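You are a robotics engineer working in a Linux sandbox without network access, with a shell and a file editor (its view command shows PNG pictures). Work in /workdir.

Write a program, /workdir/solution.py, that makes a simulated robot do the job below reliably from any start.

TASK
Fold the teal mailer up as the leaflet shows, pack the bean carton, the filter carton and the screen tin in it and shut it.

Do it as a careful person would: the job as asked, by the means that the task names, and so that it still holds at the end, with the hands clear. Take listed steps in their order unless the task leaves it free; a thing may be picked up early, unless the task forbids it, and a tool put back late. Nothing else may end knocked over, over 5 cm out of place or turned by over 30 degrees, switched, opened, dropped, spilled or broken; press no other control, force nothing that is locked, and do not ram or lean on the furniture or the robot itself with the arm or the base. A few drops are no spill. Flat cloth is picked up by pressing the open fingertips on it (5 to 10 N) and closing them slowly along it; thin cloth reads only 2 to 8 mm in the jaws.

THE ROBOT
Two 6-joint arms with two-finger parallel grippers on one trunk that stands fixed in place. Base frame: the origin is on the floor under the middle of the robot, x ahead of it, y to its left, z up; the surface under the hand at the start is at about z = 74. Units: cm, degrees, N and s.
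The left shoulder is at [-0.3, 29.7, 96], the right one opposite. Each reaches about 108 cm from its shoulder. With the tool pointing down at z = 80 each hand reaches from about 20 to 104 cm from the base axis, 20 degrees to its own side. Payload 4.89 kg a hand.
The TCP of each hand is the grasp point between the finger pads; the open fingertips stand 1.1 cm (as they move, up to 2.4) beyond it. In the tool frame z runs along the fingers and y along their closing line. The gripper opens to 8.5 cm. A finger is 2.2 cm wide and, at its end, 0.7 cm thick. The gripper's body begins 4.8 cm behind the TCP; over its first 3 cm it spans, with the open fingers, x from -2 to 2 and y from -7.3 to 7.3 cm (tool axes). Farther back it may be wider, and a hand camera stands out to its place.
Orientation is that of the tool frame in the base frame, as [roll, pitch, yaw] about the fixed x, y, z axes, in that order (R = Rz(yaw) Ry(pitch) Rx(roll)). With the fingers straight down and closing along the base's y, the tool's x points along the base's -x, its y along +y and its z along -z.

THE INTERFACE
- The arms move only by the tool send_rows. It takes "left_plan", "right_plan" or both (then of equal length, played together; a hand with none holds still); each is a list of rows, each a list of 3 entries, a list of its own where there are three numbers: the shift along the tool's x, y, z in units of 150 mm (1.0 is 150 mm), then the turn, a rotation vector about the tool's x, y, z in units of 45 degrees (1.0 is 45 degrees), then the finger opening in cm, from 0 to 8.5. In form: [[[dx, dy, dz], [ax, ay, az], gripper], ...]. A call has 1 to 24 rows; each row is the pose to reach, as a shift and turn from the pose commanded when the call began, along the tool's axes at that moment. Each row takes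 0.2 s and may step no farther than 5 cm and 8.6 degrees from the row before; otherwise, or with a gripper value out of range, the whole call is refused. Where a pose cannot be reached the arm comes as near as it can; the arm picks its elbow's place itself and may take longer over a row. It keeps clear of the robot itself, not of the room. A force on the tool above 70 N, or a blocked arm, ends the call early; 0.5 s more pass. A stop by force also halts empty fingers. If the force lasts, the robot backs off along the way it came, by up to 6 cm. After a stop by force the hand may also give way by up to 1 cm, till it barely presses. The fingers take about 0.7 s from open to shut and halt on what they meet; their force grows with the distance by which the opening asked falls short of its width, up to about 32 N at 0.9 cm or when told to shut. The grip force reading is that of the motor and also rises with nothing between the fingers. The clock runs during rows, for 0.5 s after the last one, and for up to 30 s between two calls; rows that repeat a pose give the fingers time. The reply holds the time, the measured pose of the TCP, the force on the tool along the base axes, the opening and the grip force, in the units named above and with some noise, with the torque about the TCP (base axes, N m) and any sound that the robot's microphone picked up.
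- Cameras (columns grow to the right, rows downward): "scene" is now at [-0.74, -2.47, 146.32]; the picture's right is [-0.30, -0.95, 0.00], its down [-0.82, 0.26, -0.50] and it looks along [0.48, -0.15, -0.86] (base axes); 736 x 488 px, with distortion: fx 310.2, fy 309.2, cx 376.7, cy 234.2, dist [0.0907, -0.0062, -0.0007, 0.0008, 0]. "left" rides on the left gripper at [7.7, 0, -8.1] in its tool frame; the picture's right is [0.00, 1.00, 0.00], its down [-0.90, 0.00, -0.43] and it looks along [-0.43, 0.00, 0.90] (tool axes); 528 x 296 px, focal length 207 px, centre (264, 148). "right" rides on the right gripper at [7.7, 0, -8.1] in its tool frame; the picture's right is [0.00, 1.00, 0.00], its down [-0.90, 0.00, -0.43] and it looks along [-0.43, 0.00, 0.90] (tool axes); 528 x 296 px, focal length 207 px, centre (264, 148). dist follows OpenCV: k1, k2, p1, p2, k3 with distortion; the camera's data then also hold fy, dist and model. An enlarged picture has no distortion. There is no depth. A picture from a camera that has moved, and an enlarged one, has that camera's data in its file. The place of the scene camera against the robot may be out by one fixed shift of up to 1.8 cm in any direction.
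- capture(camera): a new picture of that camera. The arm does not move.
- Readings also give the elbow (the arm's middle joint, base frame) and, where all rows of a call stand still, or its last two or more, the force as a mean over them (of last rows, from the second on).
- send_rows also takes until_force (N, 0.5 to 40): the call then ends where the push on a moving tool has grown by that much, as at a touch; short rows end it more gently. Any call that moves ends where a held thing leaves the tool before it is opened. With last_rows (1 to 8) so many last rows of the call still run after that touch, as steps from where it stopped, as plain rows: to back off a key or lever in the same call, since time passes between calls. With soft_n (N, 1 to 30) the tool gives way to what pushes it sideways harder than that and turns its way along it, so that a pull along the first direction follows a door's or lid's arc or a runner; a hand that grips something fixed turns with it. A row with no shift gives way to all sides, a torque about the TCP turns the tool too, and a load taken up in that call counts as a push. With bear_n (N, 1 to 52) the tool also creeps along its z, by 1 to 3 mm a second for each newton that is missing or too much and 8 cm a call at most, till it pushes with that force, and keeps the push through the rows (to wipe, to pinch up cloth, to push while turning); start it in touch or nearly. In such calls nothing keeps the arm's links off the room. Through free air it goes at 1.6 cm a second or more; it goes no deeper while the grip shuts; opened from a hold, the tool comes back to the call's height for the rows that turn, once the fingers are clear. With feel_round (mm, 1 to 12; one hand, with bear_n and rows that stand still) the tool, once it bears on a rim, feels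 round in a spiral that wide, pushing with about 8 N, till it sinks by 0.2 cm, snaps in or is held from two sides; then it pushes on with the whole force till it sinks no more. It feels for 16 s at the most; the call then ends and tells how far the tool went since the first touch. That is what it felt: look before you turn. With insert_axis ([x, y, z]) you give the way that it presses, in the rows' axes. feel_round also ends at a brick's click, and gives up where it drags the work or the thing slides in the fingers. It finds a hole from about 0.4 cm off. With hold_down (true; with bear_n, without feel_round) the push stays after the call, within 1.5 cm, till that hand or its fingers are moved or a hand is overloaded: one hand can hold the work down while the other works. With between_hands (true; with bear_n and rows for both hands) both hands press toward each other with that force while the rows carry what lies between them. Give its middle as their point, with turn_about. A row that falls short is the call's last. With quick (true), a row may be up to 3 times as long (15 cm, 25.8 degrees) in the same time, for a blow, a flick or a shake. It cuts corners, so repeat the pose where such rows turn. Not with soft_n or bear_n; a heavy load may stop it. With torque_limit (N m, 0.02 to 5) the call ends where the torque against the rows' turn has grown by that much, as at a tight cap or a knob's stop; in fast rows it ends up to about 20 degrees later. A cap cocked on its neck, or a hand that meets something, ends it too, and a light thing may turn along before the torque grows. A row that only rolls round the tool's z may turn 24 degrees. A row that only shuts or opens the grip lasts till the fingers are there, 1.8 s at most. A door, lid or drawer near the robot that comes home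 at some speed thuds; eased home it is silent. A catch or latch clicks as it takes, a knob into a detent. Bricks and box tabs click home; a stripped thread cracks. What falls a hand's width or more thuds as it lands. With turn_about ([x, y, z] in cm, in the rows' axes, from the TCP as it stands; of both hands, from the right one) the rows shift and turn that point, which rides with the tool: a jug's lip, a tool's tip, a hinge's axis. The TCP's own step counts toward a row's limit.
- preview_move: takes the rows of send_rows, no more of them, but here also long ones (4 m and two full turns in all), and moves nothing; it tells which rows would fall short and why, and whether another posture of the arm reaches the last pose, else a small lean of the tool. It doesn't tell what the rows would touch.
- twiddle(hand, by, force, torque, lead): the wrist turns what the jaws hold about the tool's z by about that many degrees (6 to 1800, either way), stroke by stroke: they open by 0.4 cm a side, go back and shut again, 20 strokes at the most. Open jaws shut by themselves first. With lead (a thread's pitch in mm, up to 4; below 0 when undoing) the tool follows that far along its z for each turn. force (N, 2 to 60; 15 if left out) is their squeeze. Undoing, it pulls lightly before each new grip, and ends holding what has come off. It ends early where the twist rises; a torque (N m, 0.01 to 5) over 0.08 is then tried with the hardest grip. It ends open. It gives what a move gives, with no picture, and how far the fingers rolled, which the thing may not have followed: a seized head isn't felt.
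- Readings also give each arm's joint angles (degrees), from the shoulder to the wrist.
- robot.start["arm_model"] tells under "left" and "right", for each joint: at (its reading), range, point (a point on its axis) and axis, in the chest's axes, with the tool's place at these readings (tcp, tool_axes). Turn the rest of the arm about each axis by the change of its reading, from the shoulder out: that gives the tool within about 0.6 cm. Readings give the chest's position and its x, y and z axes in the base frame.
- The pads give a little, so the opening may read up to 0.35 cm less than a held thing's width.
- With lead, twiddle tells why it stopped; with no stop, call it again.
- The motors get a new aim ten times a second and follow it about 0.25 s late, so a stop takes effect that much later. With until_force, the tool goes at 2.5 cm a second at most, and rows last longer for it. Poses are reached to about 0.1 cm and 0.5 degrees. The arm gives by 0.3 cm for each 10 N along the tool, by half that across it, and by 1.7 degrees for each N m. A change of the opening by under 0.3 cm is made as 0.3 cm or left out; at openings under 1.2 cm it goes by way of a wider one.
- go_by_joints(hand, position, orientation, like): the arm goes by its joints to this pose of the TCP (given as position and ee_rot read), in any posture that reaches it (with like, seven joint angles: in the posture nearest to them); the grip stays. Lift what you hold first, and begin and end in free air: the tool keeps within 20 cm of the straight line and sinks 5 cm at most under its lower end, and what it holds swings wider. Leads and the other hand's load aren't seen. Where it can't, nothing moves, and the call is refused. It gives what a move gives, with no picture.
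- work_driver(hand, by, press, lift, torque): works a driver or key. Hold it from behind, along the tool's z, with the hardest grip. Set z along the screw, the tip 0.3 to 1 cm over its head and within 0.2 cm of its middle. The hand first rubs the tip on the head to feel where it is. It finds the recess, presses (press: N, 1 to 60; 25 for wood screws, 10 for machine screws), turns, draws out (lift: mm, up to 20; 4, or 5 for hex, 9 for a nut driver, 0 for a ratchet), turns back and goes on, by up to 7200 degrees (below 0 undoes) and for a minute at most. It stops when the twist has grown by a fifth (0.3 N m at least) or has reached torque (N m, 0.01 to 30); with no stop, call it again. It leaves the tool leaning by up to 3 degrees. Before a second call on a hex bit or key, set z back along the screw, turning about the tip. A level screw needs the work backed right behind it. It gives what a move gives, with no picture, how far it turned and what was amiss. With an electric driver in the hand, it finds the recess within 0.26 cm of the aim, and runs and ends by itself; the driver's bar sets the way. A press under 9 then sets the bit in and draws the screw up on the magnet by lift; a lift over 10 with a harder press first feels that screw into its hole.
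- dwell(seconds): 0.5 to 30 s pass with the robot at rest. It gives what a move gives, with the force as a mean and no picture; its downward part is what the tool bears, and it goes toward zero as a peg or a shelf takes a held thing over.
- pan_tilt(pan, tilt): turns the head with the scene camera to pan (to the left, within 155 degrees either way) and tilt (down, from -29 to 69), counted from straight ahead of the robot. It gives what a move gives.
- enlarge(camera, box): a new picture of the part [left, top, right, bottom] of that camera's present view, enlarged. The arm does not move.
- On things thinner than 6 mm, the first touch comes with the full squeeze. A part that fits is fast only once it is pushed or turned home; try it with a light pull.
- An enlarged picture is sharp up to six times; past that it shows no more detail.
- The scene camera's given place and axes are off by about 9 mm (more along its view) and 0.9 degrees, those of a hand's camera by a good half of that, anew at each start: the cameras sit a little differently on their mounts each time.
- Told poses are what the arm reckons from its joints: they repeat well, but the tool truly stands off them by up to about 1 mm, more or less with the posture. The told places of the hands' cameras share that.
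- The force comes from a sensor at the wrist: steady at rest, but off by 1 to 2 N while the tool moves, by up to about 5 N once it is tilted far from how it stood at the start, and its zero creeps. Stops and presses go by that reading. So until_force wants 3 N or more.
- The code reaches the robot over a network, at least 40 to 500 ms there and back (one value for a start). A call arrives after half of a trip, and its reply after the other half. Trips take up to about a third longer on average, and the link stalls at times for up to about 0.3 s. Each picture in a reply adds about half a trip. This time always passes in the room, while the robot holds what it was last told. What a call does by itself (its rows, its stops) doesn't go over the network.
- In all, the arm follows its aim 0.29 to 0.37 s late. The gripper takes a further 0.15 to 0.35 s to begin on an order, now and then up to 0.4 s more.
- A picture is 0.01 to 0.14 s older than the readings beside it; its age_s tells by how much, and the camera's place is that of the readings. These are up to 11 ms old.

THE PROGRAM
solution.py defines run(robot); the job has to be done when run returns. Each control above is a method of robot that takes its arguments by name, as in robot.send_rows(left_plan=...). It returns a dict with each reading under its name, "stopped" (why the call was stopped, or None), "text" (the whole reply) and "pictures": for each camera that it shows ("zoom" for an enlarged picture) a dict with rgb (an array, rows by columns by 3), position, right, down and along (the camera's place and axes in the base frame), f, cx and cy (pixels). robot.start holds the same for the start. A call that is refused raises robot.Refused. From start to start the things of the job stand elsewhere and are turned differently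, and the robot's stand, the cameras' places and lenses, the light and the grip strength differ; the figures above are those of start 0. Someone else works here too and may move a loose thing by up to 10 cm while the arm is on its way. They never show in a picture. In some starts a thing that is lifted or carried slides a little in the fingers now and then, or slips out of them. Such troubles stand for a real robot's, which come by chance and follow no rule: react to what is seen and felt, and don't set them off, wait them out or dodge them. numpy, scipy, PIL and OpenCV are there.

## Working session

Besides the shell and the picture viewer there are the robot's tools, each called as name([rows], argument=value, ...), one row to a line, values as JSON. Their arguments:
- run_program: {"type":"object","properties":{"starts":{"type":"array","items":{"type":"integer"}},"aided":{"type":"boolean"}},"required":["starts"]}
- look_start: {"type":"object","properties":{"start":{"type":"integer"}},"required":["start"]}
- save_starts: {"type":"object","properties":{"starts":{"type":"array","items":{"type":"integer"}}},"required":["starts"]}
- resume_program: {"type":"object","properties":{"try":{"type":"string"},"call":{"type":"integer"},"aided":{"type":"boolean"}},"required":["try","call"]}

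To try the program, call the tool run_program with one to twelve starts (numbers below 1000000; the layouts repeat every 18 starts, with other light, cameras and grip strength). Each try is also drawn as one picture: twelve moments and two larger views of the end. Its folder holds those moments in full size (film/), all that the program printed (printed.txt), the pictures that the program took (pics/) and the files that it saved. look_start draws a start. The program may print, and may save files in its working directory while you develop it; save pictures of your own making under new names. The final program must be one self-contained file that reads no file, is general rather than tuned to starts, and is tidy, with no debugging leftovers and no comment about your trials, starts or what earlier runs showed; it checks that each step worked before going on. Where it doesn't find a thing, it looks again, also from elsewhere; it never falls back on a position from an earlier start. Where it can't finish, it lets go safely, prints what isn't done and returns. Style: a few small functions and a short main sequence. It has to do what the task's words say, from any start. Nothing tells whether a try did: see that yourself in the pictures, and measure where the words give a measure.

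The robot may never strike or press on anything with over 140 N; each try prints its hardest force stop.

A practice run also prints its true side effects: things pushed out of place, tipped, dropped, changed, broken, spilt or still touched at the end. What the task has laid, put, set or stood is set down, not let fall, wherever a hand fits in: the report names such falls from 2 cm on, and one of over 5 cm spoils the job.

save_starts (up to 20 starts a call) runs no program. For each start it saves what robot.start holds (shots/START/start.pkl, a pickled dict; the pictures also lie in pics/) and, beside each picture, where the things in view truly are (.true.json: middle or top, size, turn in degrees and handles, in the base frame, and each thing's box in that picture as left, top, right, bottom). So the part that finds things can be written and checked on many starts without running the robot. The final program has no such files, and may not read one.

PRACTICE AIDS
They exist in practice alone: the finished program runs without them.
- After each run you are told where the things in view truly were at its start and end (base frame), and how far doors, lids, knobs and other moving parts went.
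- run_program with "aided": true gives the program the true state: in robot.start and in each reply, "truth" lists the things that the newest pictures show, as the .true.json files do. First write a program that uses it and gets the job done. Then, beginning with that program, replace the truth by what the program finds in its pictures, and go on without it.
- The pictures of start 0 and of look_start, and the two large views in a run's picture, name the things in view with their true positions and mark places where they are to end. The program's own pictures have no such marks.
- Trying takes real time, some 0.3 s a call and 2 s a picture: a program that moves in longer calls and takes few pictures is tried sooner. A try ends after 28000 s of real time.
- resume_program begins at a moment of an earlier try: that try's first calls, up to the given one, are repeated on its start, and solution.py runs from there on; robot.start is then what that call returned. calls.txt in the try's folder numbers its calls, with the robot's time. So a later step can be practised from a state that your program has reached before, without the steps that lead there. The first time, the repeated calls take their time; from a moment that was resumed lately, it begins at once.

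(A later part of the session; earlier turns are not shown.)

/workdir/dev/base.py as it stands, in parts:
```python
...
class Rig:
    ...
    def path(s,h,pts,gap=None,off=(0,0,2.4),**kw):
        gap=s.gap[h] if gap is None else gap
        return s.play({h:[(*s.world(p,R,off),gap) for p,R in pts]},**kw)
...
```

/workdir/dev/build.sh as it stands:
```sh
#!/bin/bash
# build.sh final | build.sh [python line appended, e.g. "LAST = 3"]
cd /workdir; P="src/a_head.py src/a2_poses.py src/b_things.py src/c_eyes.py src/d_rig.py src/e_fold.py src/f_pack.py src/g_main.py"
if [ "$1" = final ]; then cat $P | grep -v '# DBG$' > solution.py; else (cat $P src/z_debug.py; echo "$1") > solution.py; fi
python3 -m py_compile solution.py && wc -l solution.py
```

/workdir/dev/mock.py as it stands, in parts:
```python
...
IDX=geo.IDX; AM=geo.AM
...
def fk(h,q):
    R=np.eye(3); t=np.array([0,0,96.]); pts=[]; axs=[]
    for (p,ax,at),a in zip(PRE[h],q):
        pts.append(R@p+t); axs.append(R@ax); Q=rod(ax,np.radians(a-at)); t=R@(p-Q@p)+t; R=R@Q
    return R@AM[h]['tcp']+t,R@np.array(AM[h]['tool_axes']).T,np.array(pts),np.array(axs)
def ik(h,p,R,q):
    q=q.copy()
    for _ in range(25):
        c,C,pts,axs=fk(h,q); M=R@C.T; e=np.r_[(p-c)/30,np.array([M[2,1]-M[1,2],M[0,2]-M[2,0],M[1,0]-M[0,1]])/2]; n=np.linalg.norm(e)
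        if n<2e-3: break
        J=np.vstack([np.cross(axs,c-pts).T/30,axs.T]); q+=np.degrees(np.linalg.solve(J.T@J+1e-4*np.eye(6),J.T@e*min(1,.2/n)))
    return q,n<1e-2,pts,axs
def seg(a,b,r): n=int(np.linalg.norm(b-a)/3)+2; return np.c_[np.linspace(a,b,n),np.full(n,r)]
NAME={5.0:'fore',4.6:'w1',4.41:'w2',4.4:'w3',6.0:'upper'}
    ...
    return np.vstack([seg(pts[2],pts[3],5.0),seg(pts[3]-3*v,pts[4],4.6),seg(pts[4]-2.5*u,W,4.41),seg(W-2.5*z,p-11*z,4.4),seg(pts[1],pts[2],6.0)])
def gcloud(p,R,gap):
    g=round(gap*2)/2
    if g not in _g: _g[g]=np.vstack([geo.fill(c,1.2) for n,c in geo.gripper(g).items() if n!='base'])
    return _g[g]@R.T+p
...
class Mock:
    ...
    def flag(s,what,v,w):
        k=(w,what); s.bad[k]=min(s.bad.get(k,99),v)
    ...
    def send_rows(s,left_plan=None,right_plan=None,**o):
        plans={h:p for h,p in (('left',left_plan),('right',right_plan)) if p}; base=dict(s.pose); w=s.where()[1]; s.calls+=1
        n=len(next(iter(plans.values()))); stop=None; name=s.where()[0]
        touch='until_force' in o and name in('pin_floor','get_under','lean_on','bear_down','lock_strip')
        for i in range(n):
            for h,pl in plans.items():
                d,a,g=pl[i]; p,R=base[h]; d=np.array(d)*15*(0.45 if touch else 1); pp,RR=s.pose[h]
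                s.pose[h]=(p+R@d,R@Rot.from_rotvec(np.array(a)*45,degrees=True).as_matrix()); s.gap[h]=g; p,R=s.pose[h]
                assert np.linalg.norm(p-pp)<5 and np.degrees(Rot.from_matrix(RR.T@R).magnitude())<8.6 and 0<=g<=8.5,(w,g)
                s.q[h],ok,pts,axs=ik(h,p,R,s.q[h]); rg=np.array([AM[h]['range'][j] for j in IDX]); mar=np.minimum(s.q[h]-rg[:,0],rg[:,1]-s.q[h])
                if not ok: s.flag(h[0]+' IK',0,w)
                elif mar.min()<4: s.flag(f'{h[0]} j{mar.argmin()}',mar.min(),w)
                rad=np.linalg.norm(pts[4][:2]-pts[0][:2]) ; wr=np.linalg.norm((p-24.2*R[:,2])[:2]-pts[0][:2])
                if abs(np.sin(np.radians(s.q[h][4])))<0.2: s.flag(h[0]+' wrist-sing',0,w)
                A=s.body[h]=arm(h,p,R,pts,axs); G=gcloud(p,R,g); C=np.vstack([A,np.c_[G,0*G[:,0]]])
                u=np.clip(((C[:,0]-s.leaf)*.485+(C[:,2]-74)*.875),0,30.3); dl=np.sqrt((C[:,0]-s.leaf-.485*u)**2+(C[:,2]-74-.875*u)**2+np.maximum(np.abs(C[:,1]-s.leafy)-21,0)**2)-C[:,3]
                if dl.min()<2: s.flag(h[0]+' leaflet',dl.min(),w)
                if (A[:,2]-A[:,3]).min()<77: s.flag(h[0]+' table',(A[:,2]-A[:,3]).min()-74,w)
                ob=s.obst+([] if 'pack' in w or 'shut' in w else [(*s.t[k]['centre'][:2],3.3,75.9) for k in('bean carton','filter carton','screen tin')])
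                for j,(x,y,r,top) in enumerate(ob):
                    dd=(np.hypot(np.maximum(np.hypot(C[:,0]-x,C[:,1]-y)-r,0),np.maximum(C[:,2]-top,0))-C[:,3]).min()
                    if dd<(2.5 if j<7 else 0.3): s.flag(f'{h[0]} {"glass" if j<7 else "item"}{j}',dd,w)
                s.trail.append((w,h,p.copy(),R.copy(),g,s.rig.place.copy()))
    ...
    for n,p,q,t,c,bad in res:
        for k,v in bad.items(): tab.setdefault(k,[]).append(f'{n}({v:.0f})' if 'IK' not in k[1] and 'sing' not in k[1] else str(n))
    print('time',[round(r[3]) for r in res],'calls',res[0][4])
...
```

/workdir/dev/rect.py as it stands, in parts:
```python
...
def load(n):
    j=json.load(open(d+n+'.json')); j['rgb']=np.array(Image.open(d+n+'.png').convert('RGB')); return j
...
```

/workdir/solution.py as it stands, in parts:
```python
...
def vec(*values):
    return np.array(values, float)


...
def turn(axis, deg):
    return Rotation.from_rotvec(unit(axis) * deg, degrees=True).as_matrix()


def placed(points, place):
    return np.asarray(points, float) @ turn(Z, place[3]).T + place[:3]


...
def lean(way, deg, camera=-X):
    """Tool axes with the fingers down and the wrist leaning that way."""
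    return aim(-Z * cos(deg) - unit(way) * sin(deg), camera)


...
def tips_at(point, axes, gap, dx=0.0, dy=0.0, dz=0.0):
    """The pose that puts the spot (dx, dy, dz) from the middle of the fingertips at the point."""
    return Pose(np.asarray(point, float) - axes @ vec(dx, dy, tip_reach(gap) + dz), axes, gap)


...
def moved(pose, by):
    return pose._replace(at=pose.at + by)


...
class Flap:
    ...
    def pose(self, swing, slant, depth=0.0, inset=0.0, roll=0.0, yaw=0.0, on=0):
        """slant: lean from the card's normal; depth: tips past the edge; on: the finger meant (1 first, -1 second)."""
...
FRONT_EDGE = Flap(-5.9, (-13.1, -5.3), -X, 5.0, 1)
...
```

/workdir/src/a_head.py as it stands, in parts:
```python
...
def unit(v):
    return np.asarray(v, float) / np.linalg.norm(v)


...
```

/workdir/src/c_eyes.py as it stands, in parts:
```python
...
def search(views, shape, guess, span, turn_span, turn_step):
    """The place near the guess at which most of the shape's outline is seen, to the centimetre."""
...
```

```bash
cd /workdir; python3 - <<'E'
p='dev/mock.py'; s=open(p).read()
i=s.index("NAME={"); j=s.index("def gcloud")
s=s[:i]+'''NAME={6.0:'shoulder',5.0:'upper',5.5:'elbow',3.8:'fore',4.0:'w1',4.01:'w2',4.02:'w3',3.7:'hand',2.5:'cam',2.2:'link'}
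def arm(h,p,R,pts,axs,gap=8.5):
    z=R[:,2]; S,E,W1,W2=pts[1:5]; a=geo.unit(S-pts[0]); u=geo.unit(E+13.1*a-S); f=geo.unit(W1-E); W3=p-24.2*z; n=geo.unit(W3-W2)
    return np.vstack([seg(S-10*a,S+2*a,6.0),seg(S,S+40*u,5.0),seg(E+2*a,E+14*a,5.5),seg(E+f,E+39*f,3.8),seg(W1-2*a,W1+12*a,4.0),seg(W2-n,W2+11*n,4.01),seg(W3-2*z,W3+8*z,4.02),
        seg(p-14*z,p-10*z,3.7),seg(p-9.2*z+4*R[:,0],p-9.2*z+7*R[:,0],2.5),seg(p-5.5*z-R[:,1]*(1.5+gap*.42),p-5.5*z+R[:,1]*(1.5+gap*.42),2.2)])
'''+s[j:]
s=s.replace("def seg(a,b,r): n=int(np.linalg.norm(b-a)/3)+2","def seg(a,b,r): n=int(np.linalg.norm(b-a)/2)+2")
s=s.replace("A=s.body[h]=arm(h,p,R,pts,axs);","A=s.body[h]=arm(h,p,R,pts,axs,g); A=A[A[:,3]>3.75];")
open(p,'w').write(s)
E
cat > /tmp/a1.py <<'E'
import sys; sys.path.insert(0,'/workdir/dev')
from mock import *
ql=np.array([6.6,24.2,124.8,116.1,100.1,-15.2]); qr=np.array([56.6,13.8,94.4,108.0,89.9,10.5])
L=fk('left',ql); R=fk('right',qr)
a,b=arm('left',*L),arm('right',*R)
dd=(np.linalg.norm(a[:,None,:3]-b[None,:,:3],axis=-1)-a[:,None,3]-b[None,:,3])
print(sorted((round(float(dd[a[:,3]==ra][:,b[:,3]==rb].min()),1),NAME[ra],NAME[rb]) for ra in NAME for rb in NAME)[:8])
E
python3 /tmp/a1.py; time python3 dev/mock.py
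```

```text
[(5.6, 'elbow', 'w3'), (6.2, 'upper', 'w2'), (6.2, 'upper', 'w3'), (6.3, 'elbow', 'w2'), (9.3, 'upper', 'link'), (9.8, 'upper', 'hand'), (12.6, 'w2', 'link'), (12.8, 'w2', 'hand')]
time [491, 488, 491, 489, 491, 490, 481, 491, 484, 489, 491, 491, 481, 488, 480, 480, 491, 480] calls 235
fold_front:533>get_under:500 arms upper-w3 : 4(-4) 13(-0) 16(2)
fold_front:533>get_under:500 arms upper-w2 : 4(-4)
fold_front:533>get_under:501 arms upper-w2 : 4(1)
fold_front:533>get_under:502 arms upper-w2 : 4(1)
fold_front:533>lean_on:488 arms upper-w2 : 4(2)
fold_front:533>lean_on:489 arms upper-w2 : 4(2)
fold_front:533>lean_on:492 arms upper-w2 : 4(2)
fold_front:533>get_under:514 arms upper-w2 : 4(1)
fold_front:533>get_under:515 arms upper-w3 : 4(0)
fold_front:533>get_under:515 arms upper-w2 : 4(2)
fold_front:534 arms upper-w2 : 4(-5)
fold_front:534 arms upper-w3 : 4(-1) 13(-1) 16(2)
fold_front:535>crease:523 arms upper-w3 : 4(-1)
fold_front:536 arms upper-w3 : 4(-1) 13(-6) 16(-1)
fold_front:536 arms upper-w2 : 4(-8)
fold_front:537>unpin_floor:479 arms upper-w2 : 4(-6)
fold_front:537>unpin_floor:481 arms upper-w2 : 4(-4)
fold_front:537>unpin_floor:479 arms upper-w3 : 13(-4) 16(0)
fold_front:537>unpin_floor:481 arms upper-w3 : 13(-2) 16(1)
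fold_back:548>come_over:434 arms upper-w2 : 4(-0)
fold_back:548>come_over:434 arms shoulder-cam : 4(2)
fold_back:548>pin_floor:473 arms shoulder-w2 : 4(2)
fold_back:548>pin_floor:474 arms shoulder-w2 : 4(2)
fold_back:548>pin_floor:475 arms shoulder-w2 : 4(2)
fold_back:549>get_under:500 arms shoulder-w2 : 4(2)
fold_back:555 arms upper-w2 : 4(2)
fold_back:555 arms upper-w3 : 4(1)
fold_back:555 arms shoulder-w2 : 4(1)
slide_into_reach:572>come_over:434 arms shoulder-cam : 4(-1)
slide_into_reach:572>come_over:434 arms shoulder-link : 4(2)
fold_ears:592 r item9 : 7(0)
fold_ears:592 r item8 : 17(0)
fold_right_side:676>raise_strip:636 r j2 : 0(4)
fold_right_side:679 l leaflet : 4(1)
fold_tuck:716 l j5 : 4(-5) 13(4)
fold_tuck:718 l j5 : 4(-2)
fold_wing:743 arms w2-w2 : 4(2) 13(2)
pack:813>pick_up:791 r glass6 : 0(2) 12(2) 14(2)
pack:813>pick_up:792 r glass6 : 0(2) 12(2)
pack:813>pick_up:790 r glass2 : 1(2) 6(2) 9(1) 12(0)
pack:813>pick_up:791 r glass2 : 1(2) 6(2) 7(2) 9(1) 12(0)
pack:813>pick_up:792 r glass2 : 1(2) 7(2) 9(1) 12(0)
pack:813>pick_up:790 r glass6 : 12(2)
pack:813>pick_up:784 r glass2 : 12(2)
pack:815 r glass2 : 9(1) 12(0)
real	0m32.187s
user	1m1.572s
sys	0m0.271s
```

```bash
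cd /workdir; dev/build.sh "
def run(robot):
    rig = Rig(robot); rig.place = vec(0, 0, 74, 0); rng = np.random.default_rng(1); out = []
    rig.play({h: [tips_at((45, 35 * s, 22), DOWN, 5)] for h, s in SIDE.items()})
    def axes():
        a = rng.uniform(0, 360)
        return lean(vec(cos(a), sin(a), 0), rng.uniform(0, 50), turn(Z, rng.uniform(-100, 100)) @ -X)
    for i in range(420):
        a, b = ('left', 'right') if i % 3 else ('right', 'left')
        A = tips_at((rng.uniform(30, 58), rng.uniform(0, 35) * SIDE[a], rng.uniform(2, 14)), axes(), rng.uniform(0, 8.5))
        B = tips_at(A.at + vec(rng.uniform(-20, 8), rng.uniform(-4, 12) * SIDE[a], rng.uniform(-3, 14)), axes(), rng.uniform(0, 8.5))
        d = unit(vec(rng.uniform(-.5, .5), SIDE[b], rng.uniform(0, .5)))
        keys = [moved(B, d * 1.5 * k) for k in range(23, -1, -1)]
        try: text = robot.preview_move(**{a + '_plan': [rig.row(a, rig.to_base(A))] * 24, b + '_plan': [rig.row(b, rig.to_base(k)) for k in keys]})['text']
        except robot.Refused as e: text = 'refused ' + str(e)
        out.append(dict(a=a, A=[A.at.tolist(), A.axes.tolist(), A.gap], B=[B.at.tolist(), B.axes.tolist(), B.gap], d=d.tolist(), text=text))
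    json.dump(dict(out=out, q={h: rig.last[h + '_joint angles'] for h in SIDE}), open('probe.json', 'w'))
"
```

```text
961 solution.py
```

run_program(starts=[14], aided=true)

```text
start 14: the program ran to its end; ended at 55 s after 421 calls; force stops 0; side effects: none; picture: runs/039_start14/film.png
truly, at the start (base frame, cm): teal mailer middle [45.3, 11.8, 74.1], turned -85.0 degrees; bean carton middle [70.0, -27.3, 74.9], turned 141.0 degrees; teal mailer inside top [45.7, 11.9, 74.3], turned -85.0 degrees; filter carton middle [58.4, -16.4, 74.8], turned 18.0 degrees; screen tin middle [48.2, -20.7, 74.8], turned 115.0 degrees; brew glass middle [65.1, -38.5, 79.0], turned -90.0 degrees; teal mailer left lid wing middle [63.1, 24.9, 74.1], turned to 0.0 degrees (shut 90.0, open 0.0); coffee flask middle [55.1, -38.6, 77.9], turned -90.0 degrees; water tank middle [65.1, -47.7, 79.6], turned -90.0 degrees; teal mailer left back ear middle [53.5, 24.8, 74.1], turned to 0.0 degrees (shut 90.0, open 0.0); teal mailer lid middle [64.1, 13.6, 74.1], turned to -0.0 degrees (shut 90.0, open 0.0); glass rack middle [65.1, -43.1, 75.7], turned -90.0 degrees; teal mailer tuck flap middle [73.1, 14.4, 74.1], turned to -0.0 degrees (shut 90.0, open 0.0); teal mailer back wall middle [54.8, 12.7, 74.1], turned to -0.0 degrees (shut 90.0, open 0.0); drip sieve middle [55.1, -48.1, 74.7], turned -90.0 degrees; flask funnel middle [45.1, -38.6, 74.8], turned -90.0 degrees
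truly, at the end (base frame, cm): teal mailer middle [45.3, 11.8, 74.1], turned -85.0 degrees; bean carton middle [70.0, -27.3, 74.9], turned 141.0 degrees; teal mailer inside top [45.7, 11.9, 74.3], turned -85.0 degrees; filter carton middle [58.4, -16.4, 74.8], turned 18.0 degrees; screen tin middle [48.2, -20.7, 74.8], turned 115.0 degrees; flask funnel middle [45.1, -38.6, 74.8], turned -90.0 degrees; coffee flask middle [55.1, -38.6, 77.9], turned -90.0 degrees; teal mailer left inner wall middle [43.3, 33.1, 74.1], turned to 0.0 degrees (shut 90.0, open 0.0); teal mailer left wall top middle [43.7, 29.2, 74.1], turned to 0.0 degrees (shut 90.0, open 0.0); teal mailer left outer wall middle [44.0, 25.3, 74.1], turned to -0.0 degrees (shut 90.0, open 0.0); tank lid middle [45.1, -48.1, 74.8], turned -90.0 degrees; teal mailer left back ear middle [53.5, 24.8, 74.1], turned to 0.0 degrees (shut 90.0, open 0.0); brew glass middle [65.1, -38.5, 79.0], turned -90.0 degrees; teal mailer left front ear middle [34.8, 23.0, 74.1], turned to -0.0 degrees (shut 90.0, open 0.0); drip sieve middle [55.1, -48.1, 74.7], turned -90.0 degrees; water tank middle [65.1, -47.7, 79.6], turned -90.0 degrees
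truly, parts that move: teal mailer left lid wing turns from 90 (shut) to 0 (open) degrees: 0 at the start, 0 to 0 on the way, 0 at the end; teal mailer left back ear turns from 90 (shut) to 0 (open) degrees: 0 at the start, 0 to 0 on the way, 0 at the end; teal mailer lid turns from 90 (shut) to 0 (open) degrees: -0 at the start, -0 to -0 on the way, -0 at the end; teal mailer tuck flap turns from 90 (shut) to 0 (open) degrees: -0 at the start, -0 to -0 on the way, -0 at the end; teal mailer back wall turns from 90 (shut) to 0 (open) degrees: -0 at the start, -0 to -0 on the way, -0 at the end; teal mailer left inner wall turns from 90 (shut) to 0 (open) degrees: 0 at the start, 0 to 0 on the way, 0 at the end; teal mailer left wall top turns from 90 (shut) to 0 (open) degrees: 0 at the start, 0 to 0 on the way, 0 at the end; teal mailer left outer wall turns from 90 (shut) to 0 (open) degrees: -0 at the start, -0 to -0 on the way, -0 at the end
```

```bash
cd /workdir; cat > /tmp/a2.py <<'E'
import sys,re,collections; sys.path.insert(0,'/workdir/dev')
from mock import *
D=json.load(open('runs/039_start14/probe.json'))
print(collections.Counter(re.sub(r'[\d., ]+',' ',o['text'])[:150] for o in D['out']).most_common(12))
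print(D['out'][0]['text'])
rows=[]
for o in D['out']:
    a=o['a']; b='right' if a=='left' else 'left'; t=o['text']
    m=re.search(b+r' hand would fall short: row (\d+).*?\(row \d+: ([^;]*); short by ([\d.]+)',t)
    if a+' hand would fall' in t or not m or int(m[1])<3 or 'other arm' not in m[2]: continue
    k=int(m[1]); pa=np.array(o['A'][0])+[0,0,74]; Ra=np.array(o['A'][1]); Rb=np.array(o['B'][1]); pb=np.array(o['B'][0])+[0,0,74]+np.array(o['d'])*(1.5*(24-k)+min(float(m[3]),1.5))
    def solve(h,p,R):
        q=np.array(D['q'][h])[IDX]; p0,R0=fk(h,q)[:2]; w=Rot.from_matrix(R0.T@R).as_rotvec()
        for f in np.linspace(0,1,12): q,ok,pts,axs=ik(h,p0+f*(p-p0),R0@Rot.from_rotvec(w*f).as_matrix(),q)
        return p,R,pts,axs
    SA,SB=solve(a,pa,Ra),solve(b,pb,Rb)
    A,B=arm(a,*SA,o['A'][2]),arm(b,*SB,o['B'][2])
    dd=(np.linalg.norm(A[:,None,:3]-B[None,:,:3],axis=-1)-A[:,None,3]-B[None,:,3]); ia,ib=np.unravel_index(dd.argmin(),dd.shape)
    rows.append((tuple(sorted((NAME[A[ia,3]],NAME[B[ib,3]]))),round(float(dd.min()),1),(a,SA,o['A'][2],b,SB,o['B'][2])))
pickle.dump(rows,open('/tmp/rows.pkl','wb'))
T={}
for k,v,_ in rows: T.setdefault(k,[]).append(v)
for k,v in sorted(T.items()): print(k,sorted(v))
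E
python3 /tmp/a2.py
```

```text
[('right hand would fall short: row (row : the arm would meet the other arm; short by cm and degrees; another posture of the arm reaches the last pose)', 111), ('every row is in reach', 102), ('left hand would fall short: row (row : the arm would meet the other arm; short by cm and degrees; another posture of the arm reaches the last pose)', 51), ('right hand would fall short: row (row : the arm would meet the other arm; short by cm and degrees; no clear posture reaches the last pose from here; i', 45), ('left hand would fall short: row (row : the arm would meet the other arm; short by cm and degrees; no clear posture reaches the last pose from here; it', 28), ('right hand would fall short: row (row : joint at its end ( is at the shoulder); short by cm and degrees; no clear posture reaches the last pose from h', 19), ('left hand would fall short: row (row : the arm would meet the other arm; short by cm and degrees; no clear posture reaches the last pose from here)', 16), ('right hand would fall short: row (row : the arm would meet the other arm; short by cm and degrees; no clear posture reaches the last pose from here)', 12), ("right hand would fall short: row (row : the arm would meet the robot's body; short by cm and degrees; another posture of the arm reaches the last pose", 9), ("left hand would fall short: row (row : the arm would meet the robot's body; short by cm and degrees; no clear posture reaches the last pose from here;", 9), ("right hand would fall short: row (row : the arm would meet the robot's body; short by cm and degrees; no clear posture reaches the last pose from here", 5), ('left hand would fall short: row (row : the arm would meet the other arm; short by cm and degrees; another posture of the arm reaches the last pose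)\nri', 4)]
left hand would fall short: row 10, 11, 12, 13, 14, 15, 16, 17, 18, 19, 20, 21, 22, 23, 24 (row 10: the arm would meet the other arm; short by 1.3 cm and 0.0 degrees; no clear posture reaches the last pose from here)
('cam', 'cam') [-1.2]
('cam', 'fore') [2.7]
('cam', 'hand') [-5.2, -4.7, -4.7, -3.9, -3.4, -2.3]
('cam', 'link') [-2.2, -2.0, -1.9, -1.7, -1.6, -1.2, -0.4, -0.2, 0.0, -0.0, 1.4, 3.2]
('cam', 'upper') [1.2, 2.2]
('cam', 'w1') [2.0]
('cam', 'w2') [-0.5, -0.4, -0.3, -0.2, -0.2, -0.2, 0.1, 0.2, 0.5, 0.6, 0.6, 0.6, 0.7, 1.4, 2.1, 2.4]
('cam', 'w3') [-2.7, -1.8, -1.3, -1.2, -1.1, -0.9, -0.8, -0.6, -0.5, -0.4, -0.3, -0.3, -0.2, -0.2, -0.1, -0.0, 0.0, 0.1, 0.1, 0.2, 0.2, 0.7, 0.7]
('elbow', 'w3') [2.0, 4.0, 4.9]
('fore', 'w2') [-0.4, 0.4]
('fore', 'w3') [0.6]
('hand', 'hand') [-5.7]
('hand', 'link') [-3.5, -2.8, -2.5, -2.5, -2.4, -0.6]
('hand', 'w2') [0.3, 0.3, 0.4, 1.0, 1.2, 1.3, 1.3, 1.5, 1.7, 1.7, 1.8, 1.8, 1.8, 1.8, 1.8, 1.9, 1.9, 2.0, 2.0, 2.0, 2.0, 2.1, 2.1, 2.2, 2.2, 2.3, 2.5, 2.5, 2.8]
('hand', 'w3') [-0.5, 1.4, 1.5, 1.8, 2.4, 2.4, 2.9, 3.0]
('link', 'link') [-2.5, -1.7, 2.5]
('link', 'upper') [2.4, 6.1]
('link', 'w2') [-0.3, -0.2, 0.0, 0.3, 0.5, 0.6, 0.6, 0.9, 0.9, 0.9, 1.0, 1.1, 1.1, 1.1, 1.1, 1.2, 1.2, 1.2, 1.3, 1.3, 1.3, 1.3, 1.4, 1.4, 1.6, 1.8, 1.8, 1.9, 2.0, 2.1, 2.3, 2.4, 2.6, 2.7, 2.8, 2.8, 3.0, 3.1]
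('link', 'w3') [-0.7, -0.4, -0.2, -0.2, -0.1, 0.1, 0.2, 0.2, 0.3, 0.4, 0.4, 0.4, 0.4, 0.5, 0.6, 1.0, 1.1, 1.3, 1.4, 1.5, 1.7, 1.8, 2.7, 3.5, 4.2, 6.0]
('shoulder', 'w3') [2.5]
('upper', 'w2') [-0.4, -0.3, -0.2, 0.2, 2.2, 5.6]
('upper', 'w3') [0.2, 0.3, 0.3, 0.4, 0.4]
('w1', 'w2') [2.6, 3.5]
('w2', 'w2') [-1.1, -0.9, -0.7, -0.6, -0.4, -0.4, -0.4, -0.3, 0.3, 0.5, 0.6, 0.6, 0.7, 0.7, 0.9]
('w2', 'w3') [-1.0, -0.9, -0.9, -0.3, -0.3, -0.3, -0.3, -0.2, -0.2, -0.1, -0.1, -0.1, -0.1, -0.1, -0.1, -0.0, -0.0, 0.1, 0.1, 0.3, 0.3, 0.3, 0.3, 0.3, 0.4, 0.5, 0.6, 0.8, 1.1, 1.1, 1.2, 1.3, 1.4, 1.7]
('w3', 'w3') [0.1, 0.1, 0.2, 0.3, 0.4, 0.7, 1.1, 1.2, 1.4]
```

```bash
cd /workdir; sed -i 's/seg(S-10\*a,S+2\*a,6.0),seg(S,S+40\*u,5.0),seg(E+2\*a,E+14\*a,5.5)/seg(S-10*a,S+4.5*a,6.5),seg(S,S+40*u,5.0),seg(E+2*a,E+17.5*a,6.6)/; s/NAME={6.0:.shoulder.,5.0:.upper.,5.5:.elbow./NAME={6.5:"shoulder",5.0:"upper",6.6:"elbow"/' dev/mock.py; dev/build.sh final; python3 /tmp/a2.py | grep -E "elbow|upper|shoulder'|link"; python3 /tmp/a1.py; python3 - <<'E'
import json,re,collections,numpy as np
D=json.load(open('/workdir/runs/039_start14/probe.json'))
for o in D['out']:
    if "robot's body" in o['text']: print(o['a'],np.round(o['B'][0]),np.round(np.array(o['B'][1])[:,2],1),re.sub(r'row (\d+)(, \d+)+',r'row \1',o['text'])[:130])
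E
```

```text
900 solution.py
('cam', 'link') [-2.2, -2.0, -1.9, -1.7, -1.6, -1.2, -0.4, -0.2, 0.0, -0.0, 1.4, 3.2]
('cam', 'shoulder') [2.2]
('cam', 'upper') [1.2]
('elbow', 'w2') [2.0]
('elbow', 'w3') [0.6, 1.0, 1.9, 2.0]
('hand', 'link') [-3.5, -2.8, -2.5, -2.5, -2.4, -0.6]
('link', 'link') [-2.5, -1.7, 2.5]
('link', 'upper') [2.4, 6.1]
('link', 'w2') [-0.3, -0.2, 0.0, 0.3, 0.5, 0.6, 0.6, 0.9, 0.9, 0.9, 1.0, 1.1, 1.1, 1.1, 1.1, 1.2, 1.2, 1.2, 1.3, 1.3, 1.3, 1.3, 1.4, 1.4, 1.6, 1.8, 1.8, 1.9, 2.0, 2.1, 2.3, 2.4, 2.7, 2.8, 2.8, 3.0, 3.1]
('link', 'w3') [-0.7, -0.4, -0.2, -0.2, -0.1, 0.1, 0.2, 0.2, 0.3, 0.4, 0.4, 0.4, 0.4, 0.5, 0.6, 1.0, 1.1, 1.3, 1.4, 1.5, 1.7, 1.8, 2.7, 3.5, 4.2, 6.0]
('shoulder', 'w3') [0.6]
('upper', 'w2') [-0.4, -0.3, -0.2, 0.2, 2.2]
('upper', 'w3') [0.2, 0.3, 0.3, 0.4, 0.4]
[(2.1, 'elbow', 'w3'), (3.2, 'elbow', 'w2'), (6.2, 'upper', 'w2'), (6.2, 'upper', 'w3'), (9.3, 'elbow', 'w1'), (9.3, 'upper', 'link'), (9.8, 'upper', 'hand'), (12.1, 'elbow', 'hand')]
right [ 30. -32.  13.] [ 0.2  0.  -1. ] left hand would fall short: row 19 (row 19: the arm would meet the other arm; short by 0.4 cm and 0.0 degrees; another posture of 
left [25. 19.  6.] [-0.3  0.6 -0.8] right hand would fall short: row 1 (row 1: the arm would meet the robot's body; short by 2.5 cm and 5.0 degrees; another posture o
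right [ 32. -27.  20.] [ 0.1  0.1 -1. ] left hand would fall short: row 21 (row 21: the arm would meet the other arm; short by 0.7 cm and 0.0 degrees; no clear posture re
right [ 48. -36.  23.] [-0.6 -0.2 -0.8] left hand would fall short: row 18 (row 18: joint 3 at its end (1 is at the shoulder); short by 1.6 cm and 0.0 degrees; no clear p
right [ 36. -26.  23.] [ 0.6 -0.2 -0.8] left hand would fall short: row 20 (row 20: the arm would meet the other arm; short by 1.5 cm and 0.0 degrees; another posture of 
left [25.  3.  4.] [ 0.3  0.6 -0.7] right hand would fall short: row 1 (row 1: the arm would meet the robot's body; short by 14.8 cm and 40.0 degrees; another posture
left [35.  8.  9.] [ 0.6  0.4 -0.7] right hand would fall short: row 1 (row 1: the arm would meet the robot's body; short by 4.7 cm and 23.0 degrees; another posture 
left [29. 33. 22.] [-0.4 -0.2 -0.9] left hand would fall short: row 1 (row 1: the arm would meet the robot's body; short by 1.9 cm and 9.0 degrees; no clear posture r
left [22. -1. 20.] [ 0.2  0.2 -1. ] right hand would fall short: row 1 (row 1: the arm would meet the robot's body; short by 3.4 cm and 11.0 degrees; another posture 
left [31. 43.  7.] [-0.1  0.1 -1. ] left hand would fall short: row 1 (row 1: the arm would meet the robot's body; short by 0.6 cm and 2.0 degrees; no clear posture r
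left [24. 23. 30.] [ 0.1  0.1 -1. ] left hand would fall short: row 1 (row 1: the arm would meet the robot's body; short by 3.3 cm and 15.0 degrees; another posture o
left [12. 15. 23.] [ 0.7 -0.1 -0.7] right hand would fall short: row 7 (row 7: the arm would meet the robot's body; short by 1.2 cm and 0.0 degrees; no clear posture 
left [35. 25. 11.] [-0.2 -0.7 -0.7] left hand would fall short: row 1 (row 1: the arm would meet the robot's body; short by 9.1 cm and 22.0 degrees; no clear posture 
left [32. 22.  9.] [-0.  0. -1.] left hand would fall short: row 1 (row 1: the arm would meet the robot's body; short by 1.8 cm and 5.0 degrees; no clear posture r
left [18. 38. 21.] [ 0.5  0.5 -0.7] right hand would fall short: row 3 (row 3: the arm would meet the robot's body; short by 1.3 cm and 0.0 degrees; no clear posture 
left [40. 26. 16.] [ 0.1  0.1 -1. ] left hand would fall short: row 1 (row 1: the arm would meet the robot's body; short by 4.8 cm and 21.0 degrees; no clear posture 
left [21. 17. 20.] [ 0.7  0.1 -0.7] right hand would fall short: row 9 (row 9: the arm would meet the robot's body; short by 0.7 cm and 0.0 degrees; no clear posture 
right [ 21. -31.   7.] [-0.2 -0.  -1. ] left hand would fall short: row 5 (row 5: the arm would meet the robot's body; short by 0.5 cm and 0.0 degrees; no clear posture r
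left [40. 30. 17.] [ 0.   0.2 -1. ] left hand would fall short: row 1 (row 1: the arm would meet the robot's body; short by 4.5 cm and 5.0 degrees; another posture of
left [13. 13. 25.] [ 0.6 -0.2 -0.7] right hand would fall short: row 18 (row 18: the arm would meet the robot's body; short by 1.6 cm and 0.0 degrees; no clear postur
right [ 19. -30.  13.] [-0.1  0.1 -1. ] left hand would fall short: row 16 (row 16: the arm would meet the other arm; short by 0.6 cm and 0.0 degrees; no clear posture re
left [29. 33. 19.] [-0.4  0.5 -0.7] left hand would fall short: row 1 (row 1: the arm would meet the robot's body; short by 8.6 cm and 40.0 degrees; no clear posture 
right [ 46. -28.   3.] [-0. -0. -1.] right hand would fall short: row 1 (row 1: the arm would meet the robot's body; short by 5.6 cm and 10.0 degrees; no clear posture
left [28.  5. 22.] [-0.3  0.2 -0.9] right hand would fall short: row 1 (row 1: the arm would meet the robot's body; short by 5.6 cm and 12.0 degrees; another posture 
left [32. 22.  6.] [-0.1  0.  -1. ] right hand would fall short: row 1 (row 1: the arm would meet the robot's body; short by 1.7 cm and 4.0 degrees; another posture o
right [ 26. -41.  28.] [ 0.  0. -1.] left hand would fall short: row 8 (row 8: the arm would meet the other arm; short by 0.8 cm and 0.0 degrees; no clear posture reac
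left [19. 24. 25.] [ 0.3 -0.3 -0.9] left hand would fall short: row 1 (row 1: the arm would meet the robot's body; short by 0.4 cm and 2.0 degrees; no clear posture r
right [ 16. -17.  25.] [ 0.6 -0.1 -0.8] left hand would fall short: row 8 (row 8: the arm would meet the robot's body; short by 0.7 cm and 0.0 degrees; no clear posture r
right [ 30. -42.   8.] [ 0.1  0.3 -1. ] left hand would fall short: row 11 (row 11: the arm would meet the other arm; short by 0.8 cm and 0.0 degrees; no clear posture re
right [ 17. -35.  28.] [ 0.7  0.1 -0.7] left hand would fall short: row 8 (row 8: the arm would meet the other arm; short by 0.6 cm and 0.0 degrees; no clear posture reac
left [36. 13. 20.] [ 0.6  0.4 -0.7] right hand would fall short: row 1 (row 1: the arm would meet the robot's body; short by 1.6 cm and 7.0 degrees; another posture o
left [23.  6.  7.] [ 0.1 -0.1 -1. ] right hand would fall short: row 1 (row 1: the arm would meet the robot's body; short by 10.6 cm and 25.0 degrees; another posture
left [30.  0. 19.] [ 0.1  0.2 -1. ] right hand would fall short: row 1 (row 1: the arm would meet the robot's body; short by 4.2 cm and 16.0 degrees; another posture 
left [37. 34. 18.] [ 0.6 -0.4 -0.6] left hand would fall short: row 1 (row 1: the arm would meet the robot's body; short by 3.0 cm and 10.0 degrees; another posture o
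```

```bash
cd /workdir; cat > /tmp/a3.py <<'E'
import sys,re,collections; sys.path.insert(0,'/workdir/dev')
from mock import *
D=json.load(open('runs/039_start14/probe.json'))
for o in D['out']:
    a=o['a']; b='right' if a=='left' else 'left'; t=o['text']
    for m in re.finditer(r"(\w+) hand would fall short: row (\d+)[^(]*\(row \d+: the arm would meet the robot's body; short by ([\d.]+) cm and ([\d.]+)",t):
        h=m[1]; k=int(m[2]); K=o['A'] if h==a else o['B']; R=np.array(K[1]); p=np.array(K[0])+[0,0,74]
        if h==b: p=p+np.array(o['d'])*1.5*(24-k)
        q=np.array(D['q'][h])[IDX]; p0,R0=fk(h,q)[:2]; w=Rot.from_matrix(R0.T@R).as_rotvec()
        end=1-float(m[3])/np.linalg.norm(p-p0) if k==1 else 1
        for f in np.linspace(0,end,12): q,ok,pts,axs=ik(h,p0+f*(p-p0),R0@Rot.from_rotvec(w*f).as_matrix(),q)
        A=arm(h,*fk(h,q),K[2]); far=A[:,3]<3.75; far|=A[:,3]==4.02; own=np.isin(A[:,3],(6.5,5.0,3.8))
        d=np.linalg.norm(A[far][:,None,:3]-A[own][None,:,:3],axis=-1)-A[far][:,None,3]-A[own][None,:,3]; i,j=np.unravel_index(d.argmin(),d.shape)
        B=A[~np.isin(A[:,3],(6.5,))]; dm=np.hypot(B[:,0]+5,B[:,1])-B[:,3]; kk=dm.argmin()
        print(h,k,m[3],q.round(),f'own {d.min():.1f}',NAME[A[far][i,3]],NAME[A[own][j,3]],f'| mast {dm.min():.1f}',NAME[B[kk,3]],B[kk,:3])
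E
python3 /tmp/a3.py
```

```text
right 1 1.4 [-17. -11. 159. 143.  60.  -6.] own 6.6 cam shoulder | mast 17.3 elbow [  3.8 -22.3 137.8]
right 1 2.5 [  2. -37. 159. 104.  55. -76.] own 2.7 cam shoulder | mast 22.3 elbow [-20.2 -24.6 129.9]
right 1 3.4 [-20. -12. 159. 170.  64.  32.] own 7.8 w3 fore | mast 16.9 elbow [  3.9 -21.8 137.5]
right 1 2.9 [-15.  -0. 159. 177.  63.  48.] own 7.7 w3 fore | mast 22.3 elbow [ 10.6 -24.4 138.5]
right 1 3.5 [ 18.   1. 159. 186.  92.  -8.] own 8.2 w3 fore | mast 18.6 elbow [  1.1 -24.5 138.5]
right 1 14.8 [-34. -61. 150.  93.  67. -70.] own 2.1 link shoulder | mast 4.5 elbow [-14.3  -6.1 116.8]
right 1 4.7 [-10. -59. 158. 132.  72. -73.] own 8.1 w3 fore | mast 20.7 upper [ -9.4 -25.3 106.6]
left 1 1.9 [-25. -22. 159. 145.  55. -76.] own 7.6 w3 fore | mast 12.6 elbow [ -0.7  18.8 135.4]
right 1 3.4 [-35. -61. 140.  84.  78. -93.] own 4.1 link shoulder | mast 4.2 elbow [-14.1  -6.  116.9]
left 1 0.6 [-20.  -6. 159. 148.  83.  50.] own 8.3 w3 fore | mast 20.2 elbow [  8.1  23.4 138.3]
left 1 3.3 [-19. -29. 159. 145.  59.  44.] own 7.7 w3 fore | mast 11.8 elbow [ -7.7  18.2 133.2]
right 7 1.2 [101.  -7. 120.  97. 130. 131.] own 6.3 w3 fore | mast 2.5 hand [ -5.4  -6.2 109.6]
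left 1 9.1 [  2.  -4. 160. 176.  70. -42.] own 7.9 w3 fore | mast 18.4 elbow [  2.4  23.9 138.4]
left 1 1.8 [-17. -15. 159. 136.  63. -76.] own 7.8 w3 fore | mast 15.7 elbow [  1.2  21.4 137.1]
right 3 1.3 [ 82.  -5. 124. 157. 114. 139.] own 7.6 w3 fore | mast -0.6 w2 [ -1.8  -1.1 126.1]
left 1 4.8 [ -3.   1. 159. 190.  89.  49.] own 8.0 w3 fore | mast 20.3 elbow [  7.5  23.9 138.5]
right 9 0.7 [ 84.  -8. 134. 138. 136. -16.] own 3.5 cam fore | mast 0.5 w2 [ -3.4  -4.2 117.4]
left 5 0.5 [ 55.  14. 126. 135.  81.  55.] own 8.3 w3 fore | mast 14.2 cam [11.4 -3.2 92.4]
left 1 4.5 [ -4.  -0. 160. 177.  82. -18.] own 8.2 w3 fore | mast 20.2 elbow [  7.3  23.8 138.5]
right 18 1.6 [ 83.   8. 111. 109. 132. 154.] own 6.1 w3 fore | mast -1.2 w2 [ -2.2   0.3 118.4]
right 1 5.0 [  9.  -4. 159. 177.  90.  27.] own 8.3 w3 fore | mast 18.4 elbow [  0.4 -24.4 138.4]
left 1 8.6 [-20. -27. 159. 146.  69. -77.] own 8.0 w3 fore | mast 11.7 elbow [ -5.9  18.3 133.9]
right 1 5.6 [-10.  11. 159. 195.  73.   1.] own 7.4 w3 fore | mast 26.4 upper [  8.3 -28.4  96. ]
right 1 5.6 [-15. -44. 137.  76.  82. -67.] own 4.9 link shoulder | mast 14.8 elbow [-18.1 -16.9 126.4]
right 1 1.7 [ 39.   1. 146. 145.  85. 131.] own 8.4 w3 fore | mast 20.6 elbow [ -4.6 -27.2 138.5]
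right 1 2.7 [-42. -32. 159. 127.  59. -90.] own 7.7 w3 fore | mast 8.5 elbow [  1.6 -13.6 132.2]
left 1 0.4 [  1. -15. 159. 157.  76.  79.] own 8.1 w3 fore | mast 17.4 elbow [ -5.1  24.  137.1]
left 8 0.7 [ 93. -13. 127. 117. 130.   4.] own 6.3 w3 fore | mast 1.7 w3 [ -4.1   5.6 115.8]
right 1 9.3 [-25. -29. 159. 145.  69. -17.] own 7.7 cam shoulder | mast 10.2 elbow [ -4.9 -16.8 133.2]
right 1 2.4 [ 22.  -9. 160. 171. 124. -44.] own 4.8 cam fore | mast 21.1 elbow [ -7.2 -27.6 137.9]
right 1 1.6 [ -7. -46. 158. 147.  67. -53.] own 7.9 w3 fore | mast 19.7 elbow [-22.  -20.  125.5]
right 1 10.6 [ 17. -51. 158. 110.  99. -52.] own 1.8 cam shoulder | mast 24.6 upper [  1.9 -28.8  96. ]
right 1 4.2 [ -30.  -61.  143.   86.   80. -100.] own 4.7 link shoulder | mast 8.0 elbow [-17.3  -7.8 116.6]
left 1 3.0 [ -6.  -4. 159. 189.  93.   1.] own 8.2 w3 fore | mast 19.0 elbow [  5.   23.6 138.4]
```

```bash
cd /workdir; python3 - <<'E'
p='dev/mock.py'; s=open(p).read()
s=s.replace("rg=np.array([AM[h]['range'][j] for j in IDX]); mar","rg=np.array([AM[h]['range'][j] for j in IDX]); rg[2,1]=159; mar")
s=s.replace("A=s.body[h]=arm(h,p,R,pts,axs,g); A=A[A[:,3]>3.75];","""A=s.body[h]=arm(h,p,R,pts,axs,g); far=(A[:,3]<3.75); own=np.isin(A[:,3],(6.5,5.0,3.8)); B=A[~np.isin(A[:,3],(6.5,5.0))]
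                d=(np.linalg.norm(A[far][:,None,:3]-A[own][None,:,:3],axis=-1)-A[far][:,None,3]-A[own][None,:,3]).min()
                if d<5: s.flag(h[0]+' own',d,w)
                d=(np.hypot(B[:,0]+5,B[:,1])-B[:,3]).min()
                if d<7: s.flag(h[0]+' mast',d-4,w)
                d=(np.hypot(np.maximum(B[:,0]-9,0),np.maximum(B[:,2]-90,0))-B[:,3]).min()
                if d<2: s.flag(h[0]+' chest',d,w)
                A=A[A[:,3]>3.75];""")
s=s.replace("f'{n}({v:.0f})'","f'{n}({v:.1f})'")
open(p,'w').write(s)
E
cat > /tmp/a4.py <<'E'
import sys; sys.path.insert(0,'/workdir/dev'); sys.path.insert(0,'/workdir')
from mock import *
import solution as S
from solution import X,Y,Z,vec,lean,tips_at,moved,turn,FRONT_EDGE as F
def body(h,k,place):
    p=S.placed(k.at,place); R=turn(Z,place[3])@k.axes
    q=np.array([AM[h]['at'][j] for j in IDX]); p0,R0=fk(h,q)[:2]; w=Rot.from_matrix(R0.T@R).as_rotvec()
    for f in np.linspace(0,1,8): q,ok,pts,axs=ik(h,p0+f*(p-p0),R0@Rot.from_rotvec(w*f).as_matrix(),q)
    return arm(h,p,R,pts,axs,k.gap),q
def clr(a,b):
    dd=(np.linalg.norm(a[:,None,:3]-b[None,:,:3],axis=-1)-a[:,None,3]-b[None,:,3]); i,j=np.unravel_index(dd.argmin(),dd.shape); return f'{dd.min():4.1f}{NAME[a[i,3]][:2]}{NAME[b[j,3]][:2]}'
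if __name__=='__main__':
  for place in (vec(34.3,27.3,74,-25),vec(41.1,25.8,74,-16),vec(34.7,18.6,74,15)):
    print(place)
    beside=F.pose(0,0,inset=-.8,yaw=4,on=1)
    keys=[moved(beside,4*Z),beside,F.pose(18,18,roll=10)]+[F.pose(a,a+e,1.5) for e in (0,10) for a in (30,50,90,150)]
    RB=[body('right',k,place)[0] for k in keys]
    for az,ln,y in ((0,35,3),(0,20,3),(0,10,4),(-30,35,3),(-30,25,3),(30,35,3),(60,35,3),(90,30,4),(-30,45,0),(-45,45,0)):
        L,q=body('left',tips_at((2.5,y,.3),lean(turn(Z,az)@X,ln,turn(Z,az)@-X),8.5,dx=-1.1),place)
        print(az,ln,q[:3].round(),*[clr(L,r) for r in RB])
E
dev/build.sh final; python3 /tmp/a4.py
```

```text
900 solution.py
[ 34.3  27.3  74.  -25. ]
0 35 [  7.  24. 125.] -0.6upw2  1.0upw2  0.4upw3  1.8upw2  2.3upw3  5.4cali  2.0cali -1.7upw2 -1.1upw2  1.6upw3  2.9cali
0 20 [  4.  17. 136.]  0.3upw2  1.2shw2  1.3upw3  2.6upw2  2.9shca  0.8w2w3 -3.4w2w2 -1.1upw2 -0.3upw2  3.0upw3 -0.1w2w2
0 10 [  0.  14. 143.]  0.1upw2  0.1shw2  1.1upw3  2.1w2w2  1.0w2w3 -2.4w2w3 -3.2w2w2 -1.5upw2 -0.5upw2  0.2w2w3 -3.2w2w2
-30 35 [ 15.  24. 128.]  1.1upw2  1.6w2w1  2.0upw3  1.6w2w1  2.1w2w1  3.5w2w1 -1.1w2w3  0.0upw2  0.6upw2  2.6w2w1  2.4w2w1
-30 25 [ 11.  19. 135.]  1.4upw2  1.7w2w1  2.3upw3  2.3w2w1  3.0w2w1 -0.0w2w3 -4.9w2w3  0.0upw2  0.8upw2  3.5w2w1 -0.8w2w3
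30 35 [ -2.  23. 126.] -2.1upw3 -0.6upw3 -0.8upw3  0.1upw3  0.7upw3  4.1upw3  1.8cali -3.2upw3 -2.9upw3  0.0upw3  2.8cali
60 35 [-11.  20. 132.] -3.4upw3 -2.7shw2 -2.0shw3 -1.1upw3 -0.3upw3  2.5shca  1.8cali -4.9upw3 -4.3upw3 -0.9upw3  2.8cali
90 30 [-19.  15. 143.] -3.9upw3 -4.3shw2 -4.4shw3 -1.7shw3 -0.7shca  0.5shca  1.8cali -5.6upw3 -4.8upw3 -1.1upw3  2.9cali
-30 45 [ 21.  29. 120.]  1.1upw2  2.0w2w1  2.0upw3  1.1w2w1  1.1w2w1  1.2w2w1  0.1w2w1  0.3upw2  0.7upw2  1.8w2w1 -0.6w2w1
-45 45 [ 25.  28. 124.] -0.4w2w1 -2.2w2w1 -0.0w2w1 -2.6w2w1 -1.8w2w1 -0.3w2w1 -2.2w2w1  0.1w2w1 -0.1w2w1 -0.8w2w1 -2.9w2w1
[ 41.1  25.8  74.  -16. ]
0 35 [  5.  30. 114.]  3.6upw3  5.6upw3  6.5upw3  6.2upw3  6.6upw3  5.4cali  2.0cali  2.5upw3  2.9upw3  5.8upw3  2.9cali
0 20 [  3.  23. 125.]  5.6upw3  7.1upw3  7.5shca  6.0w2w2  4.8w2w2  1.4w2w3 -2.5w2w2  4.0upw3  4.7upw3  3.6cali  0.2w2w2
0 10 [  1.  20. 133.]  4.1w2w2  3.7w2w2  5.5w2w2  2.1w2w2  1.3w2w2 -1.1w2w3 -1.4w2w2  4.2upw3  4.5w2w3  1.0w2w3 -2.0w2w2
-30 35 [ 12.  29. 116.]  5.3upw3  7.2upw3  7.6upw3  7.0w2w1  7.1w2w1  4.0w2w3 -1.1w2w2  4.1upw3  4.5upw3  6.8cali  2.8lili
-30 25 [  9.  25. 123.]  6.2upw3  7.2w2w1  7.5w2w2  5.8w2w2  4.5w2w2  0.1w2w3 -4.7w2w2  4.8upw3  5.3upw3  3.7w2w3 -0.7w2w2
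30 35 [ -3.  28. 117.]  2.8upw3  4.6upw3  5.8shca  5.4upw3  5.9upw3  5.3cali  1.8cali  1.5upw3  2.0upw3  5.1upw3  2.8cali
60 35 [-11.  25. 125.]  2.6shca  3.7shw2  3.9shca  4.9shca  5.0shca  5.4cali  1.8cali  1.0upw3  1.8upw3  5.2upw3  2.8cali
90 30 [-16.  20. 137.]  1.4shca  2.4shw2  2.7shca  3.6shca  3.5shca  5.7cali  1.8cali  1.0shw2  2.0upw3  5.7shca  2.9cali
-30 45 [ 17.  35. 107.]  4.4upw3  6.6upw3  6.5upw3  6.3w2w1  6.1w2w1  5.1fow2  1.5caha  3.6upw3  3.7upw3  6.2upw3  3.2caha
-45 45 [ 21.  34. 111.]  3.7w2w1  2.8w2w1  5.8w2w1  2.2w2w1  2.3w2w1  2.3fow2  0.3w2w1  4.3w2w1  3.9w2w1  2.7w2w1  0.5w2w1
[34.7 18.6 74.  15. ]
0 35 [  4.  23. 127.] 10.4shca 11.2shw3 12.4cali 11.0caha  9.7cali  5.4cali  2.0cali 10.5shw3 10.7cali  6.6cali  2.9cali
0 20 [  7.  17. 136.]  9.5cali  9.7caha  9.2cali  8.2caha  6.5cali  2.6cali  0.4cali  9.3cali  7.5cali  3.6cali  0.9cali
0 10 [  8.  14. 143.]  7.9cali  8.4w2w2  7.8cali  6.7cali  5.2cali  2.2cali  1.1cali  7.6cali  6.1cali  2.8cali  1.2cali
-30 35 [ 13.  25. 122.] 12.2upw3 12.9liha 12.5lili 11.3caha  9.9cali  5.6cali  1.3w2w2 12.4upw3 10.9cali  6.8cali  2.8lili
-30 25 [ 12.  20. 129.] 10.2w2w2 10.2w2w2 11.3cali  8.3w2w2  7.1w2w2  3.8w2w2  0.2w2w2 11.3cali  9.5cali  5.7cali  1.8lili
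30 35 [ -5.  19. 136.]  9.2shca  9.3shw3 12.4cali 10.4shw3  9.7cali  5.3cali  1.8cali  8.7shw3  9.6shw3  6.5cali  2.8cali
60 35 [-12.  17. 148.]  8.0shw3  8.0shw3 11.6shw3  9.0shw3  9.7shca  5.4cali  1.8cali  7.6shw3  8.3shw3  6.7cali  2.8cali
90 30 [-13.  21. 160.]  7.9shw3  7.9shw3 10.8lili  8.8shw3  8.8lili  5.7cali  1.8cali  7.5shw3  8.1shw3  6.9cali  2.9cali
-30 45 [ 16.  33. 111.] 10.4upw3 12.0upw3 12.8caha 11.6caha 10.3caha  6.3cali  1.5caha 11.0upw3 10.5upw3  7.6cali  3.2caha
-45 45 [ 20.  33. 110.] 10.3upw3 12.1upw3 11.7lili 11.1lili 10.0caha  6.1cali  1.2caha 10.9upw3 10.4upw3  7.4cali  2.6lili
```

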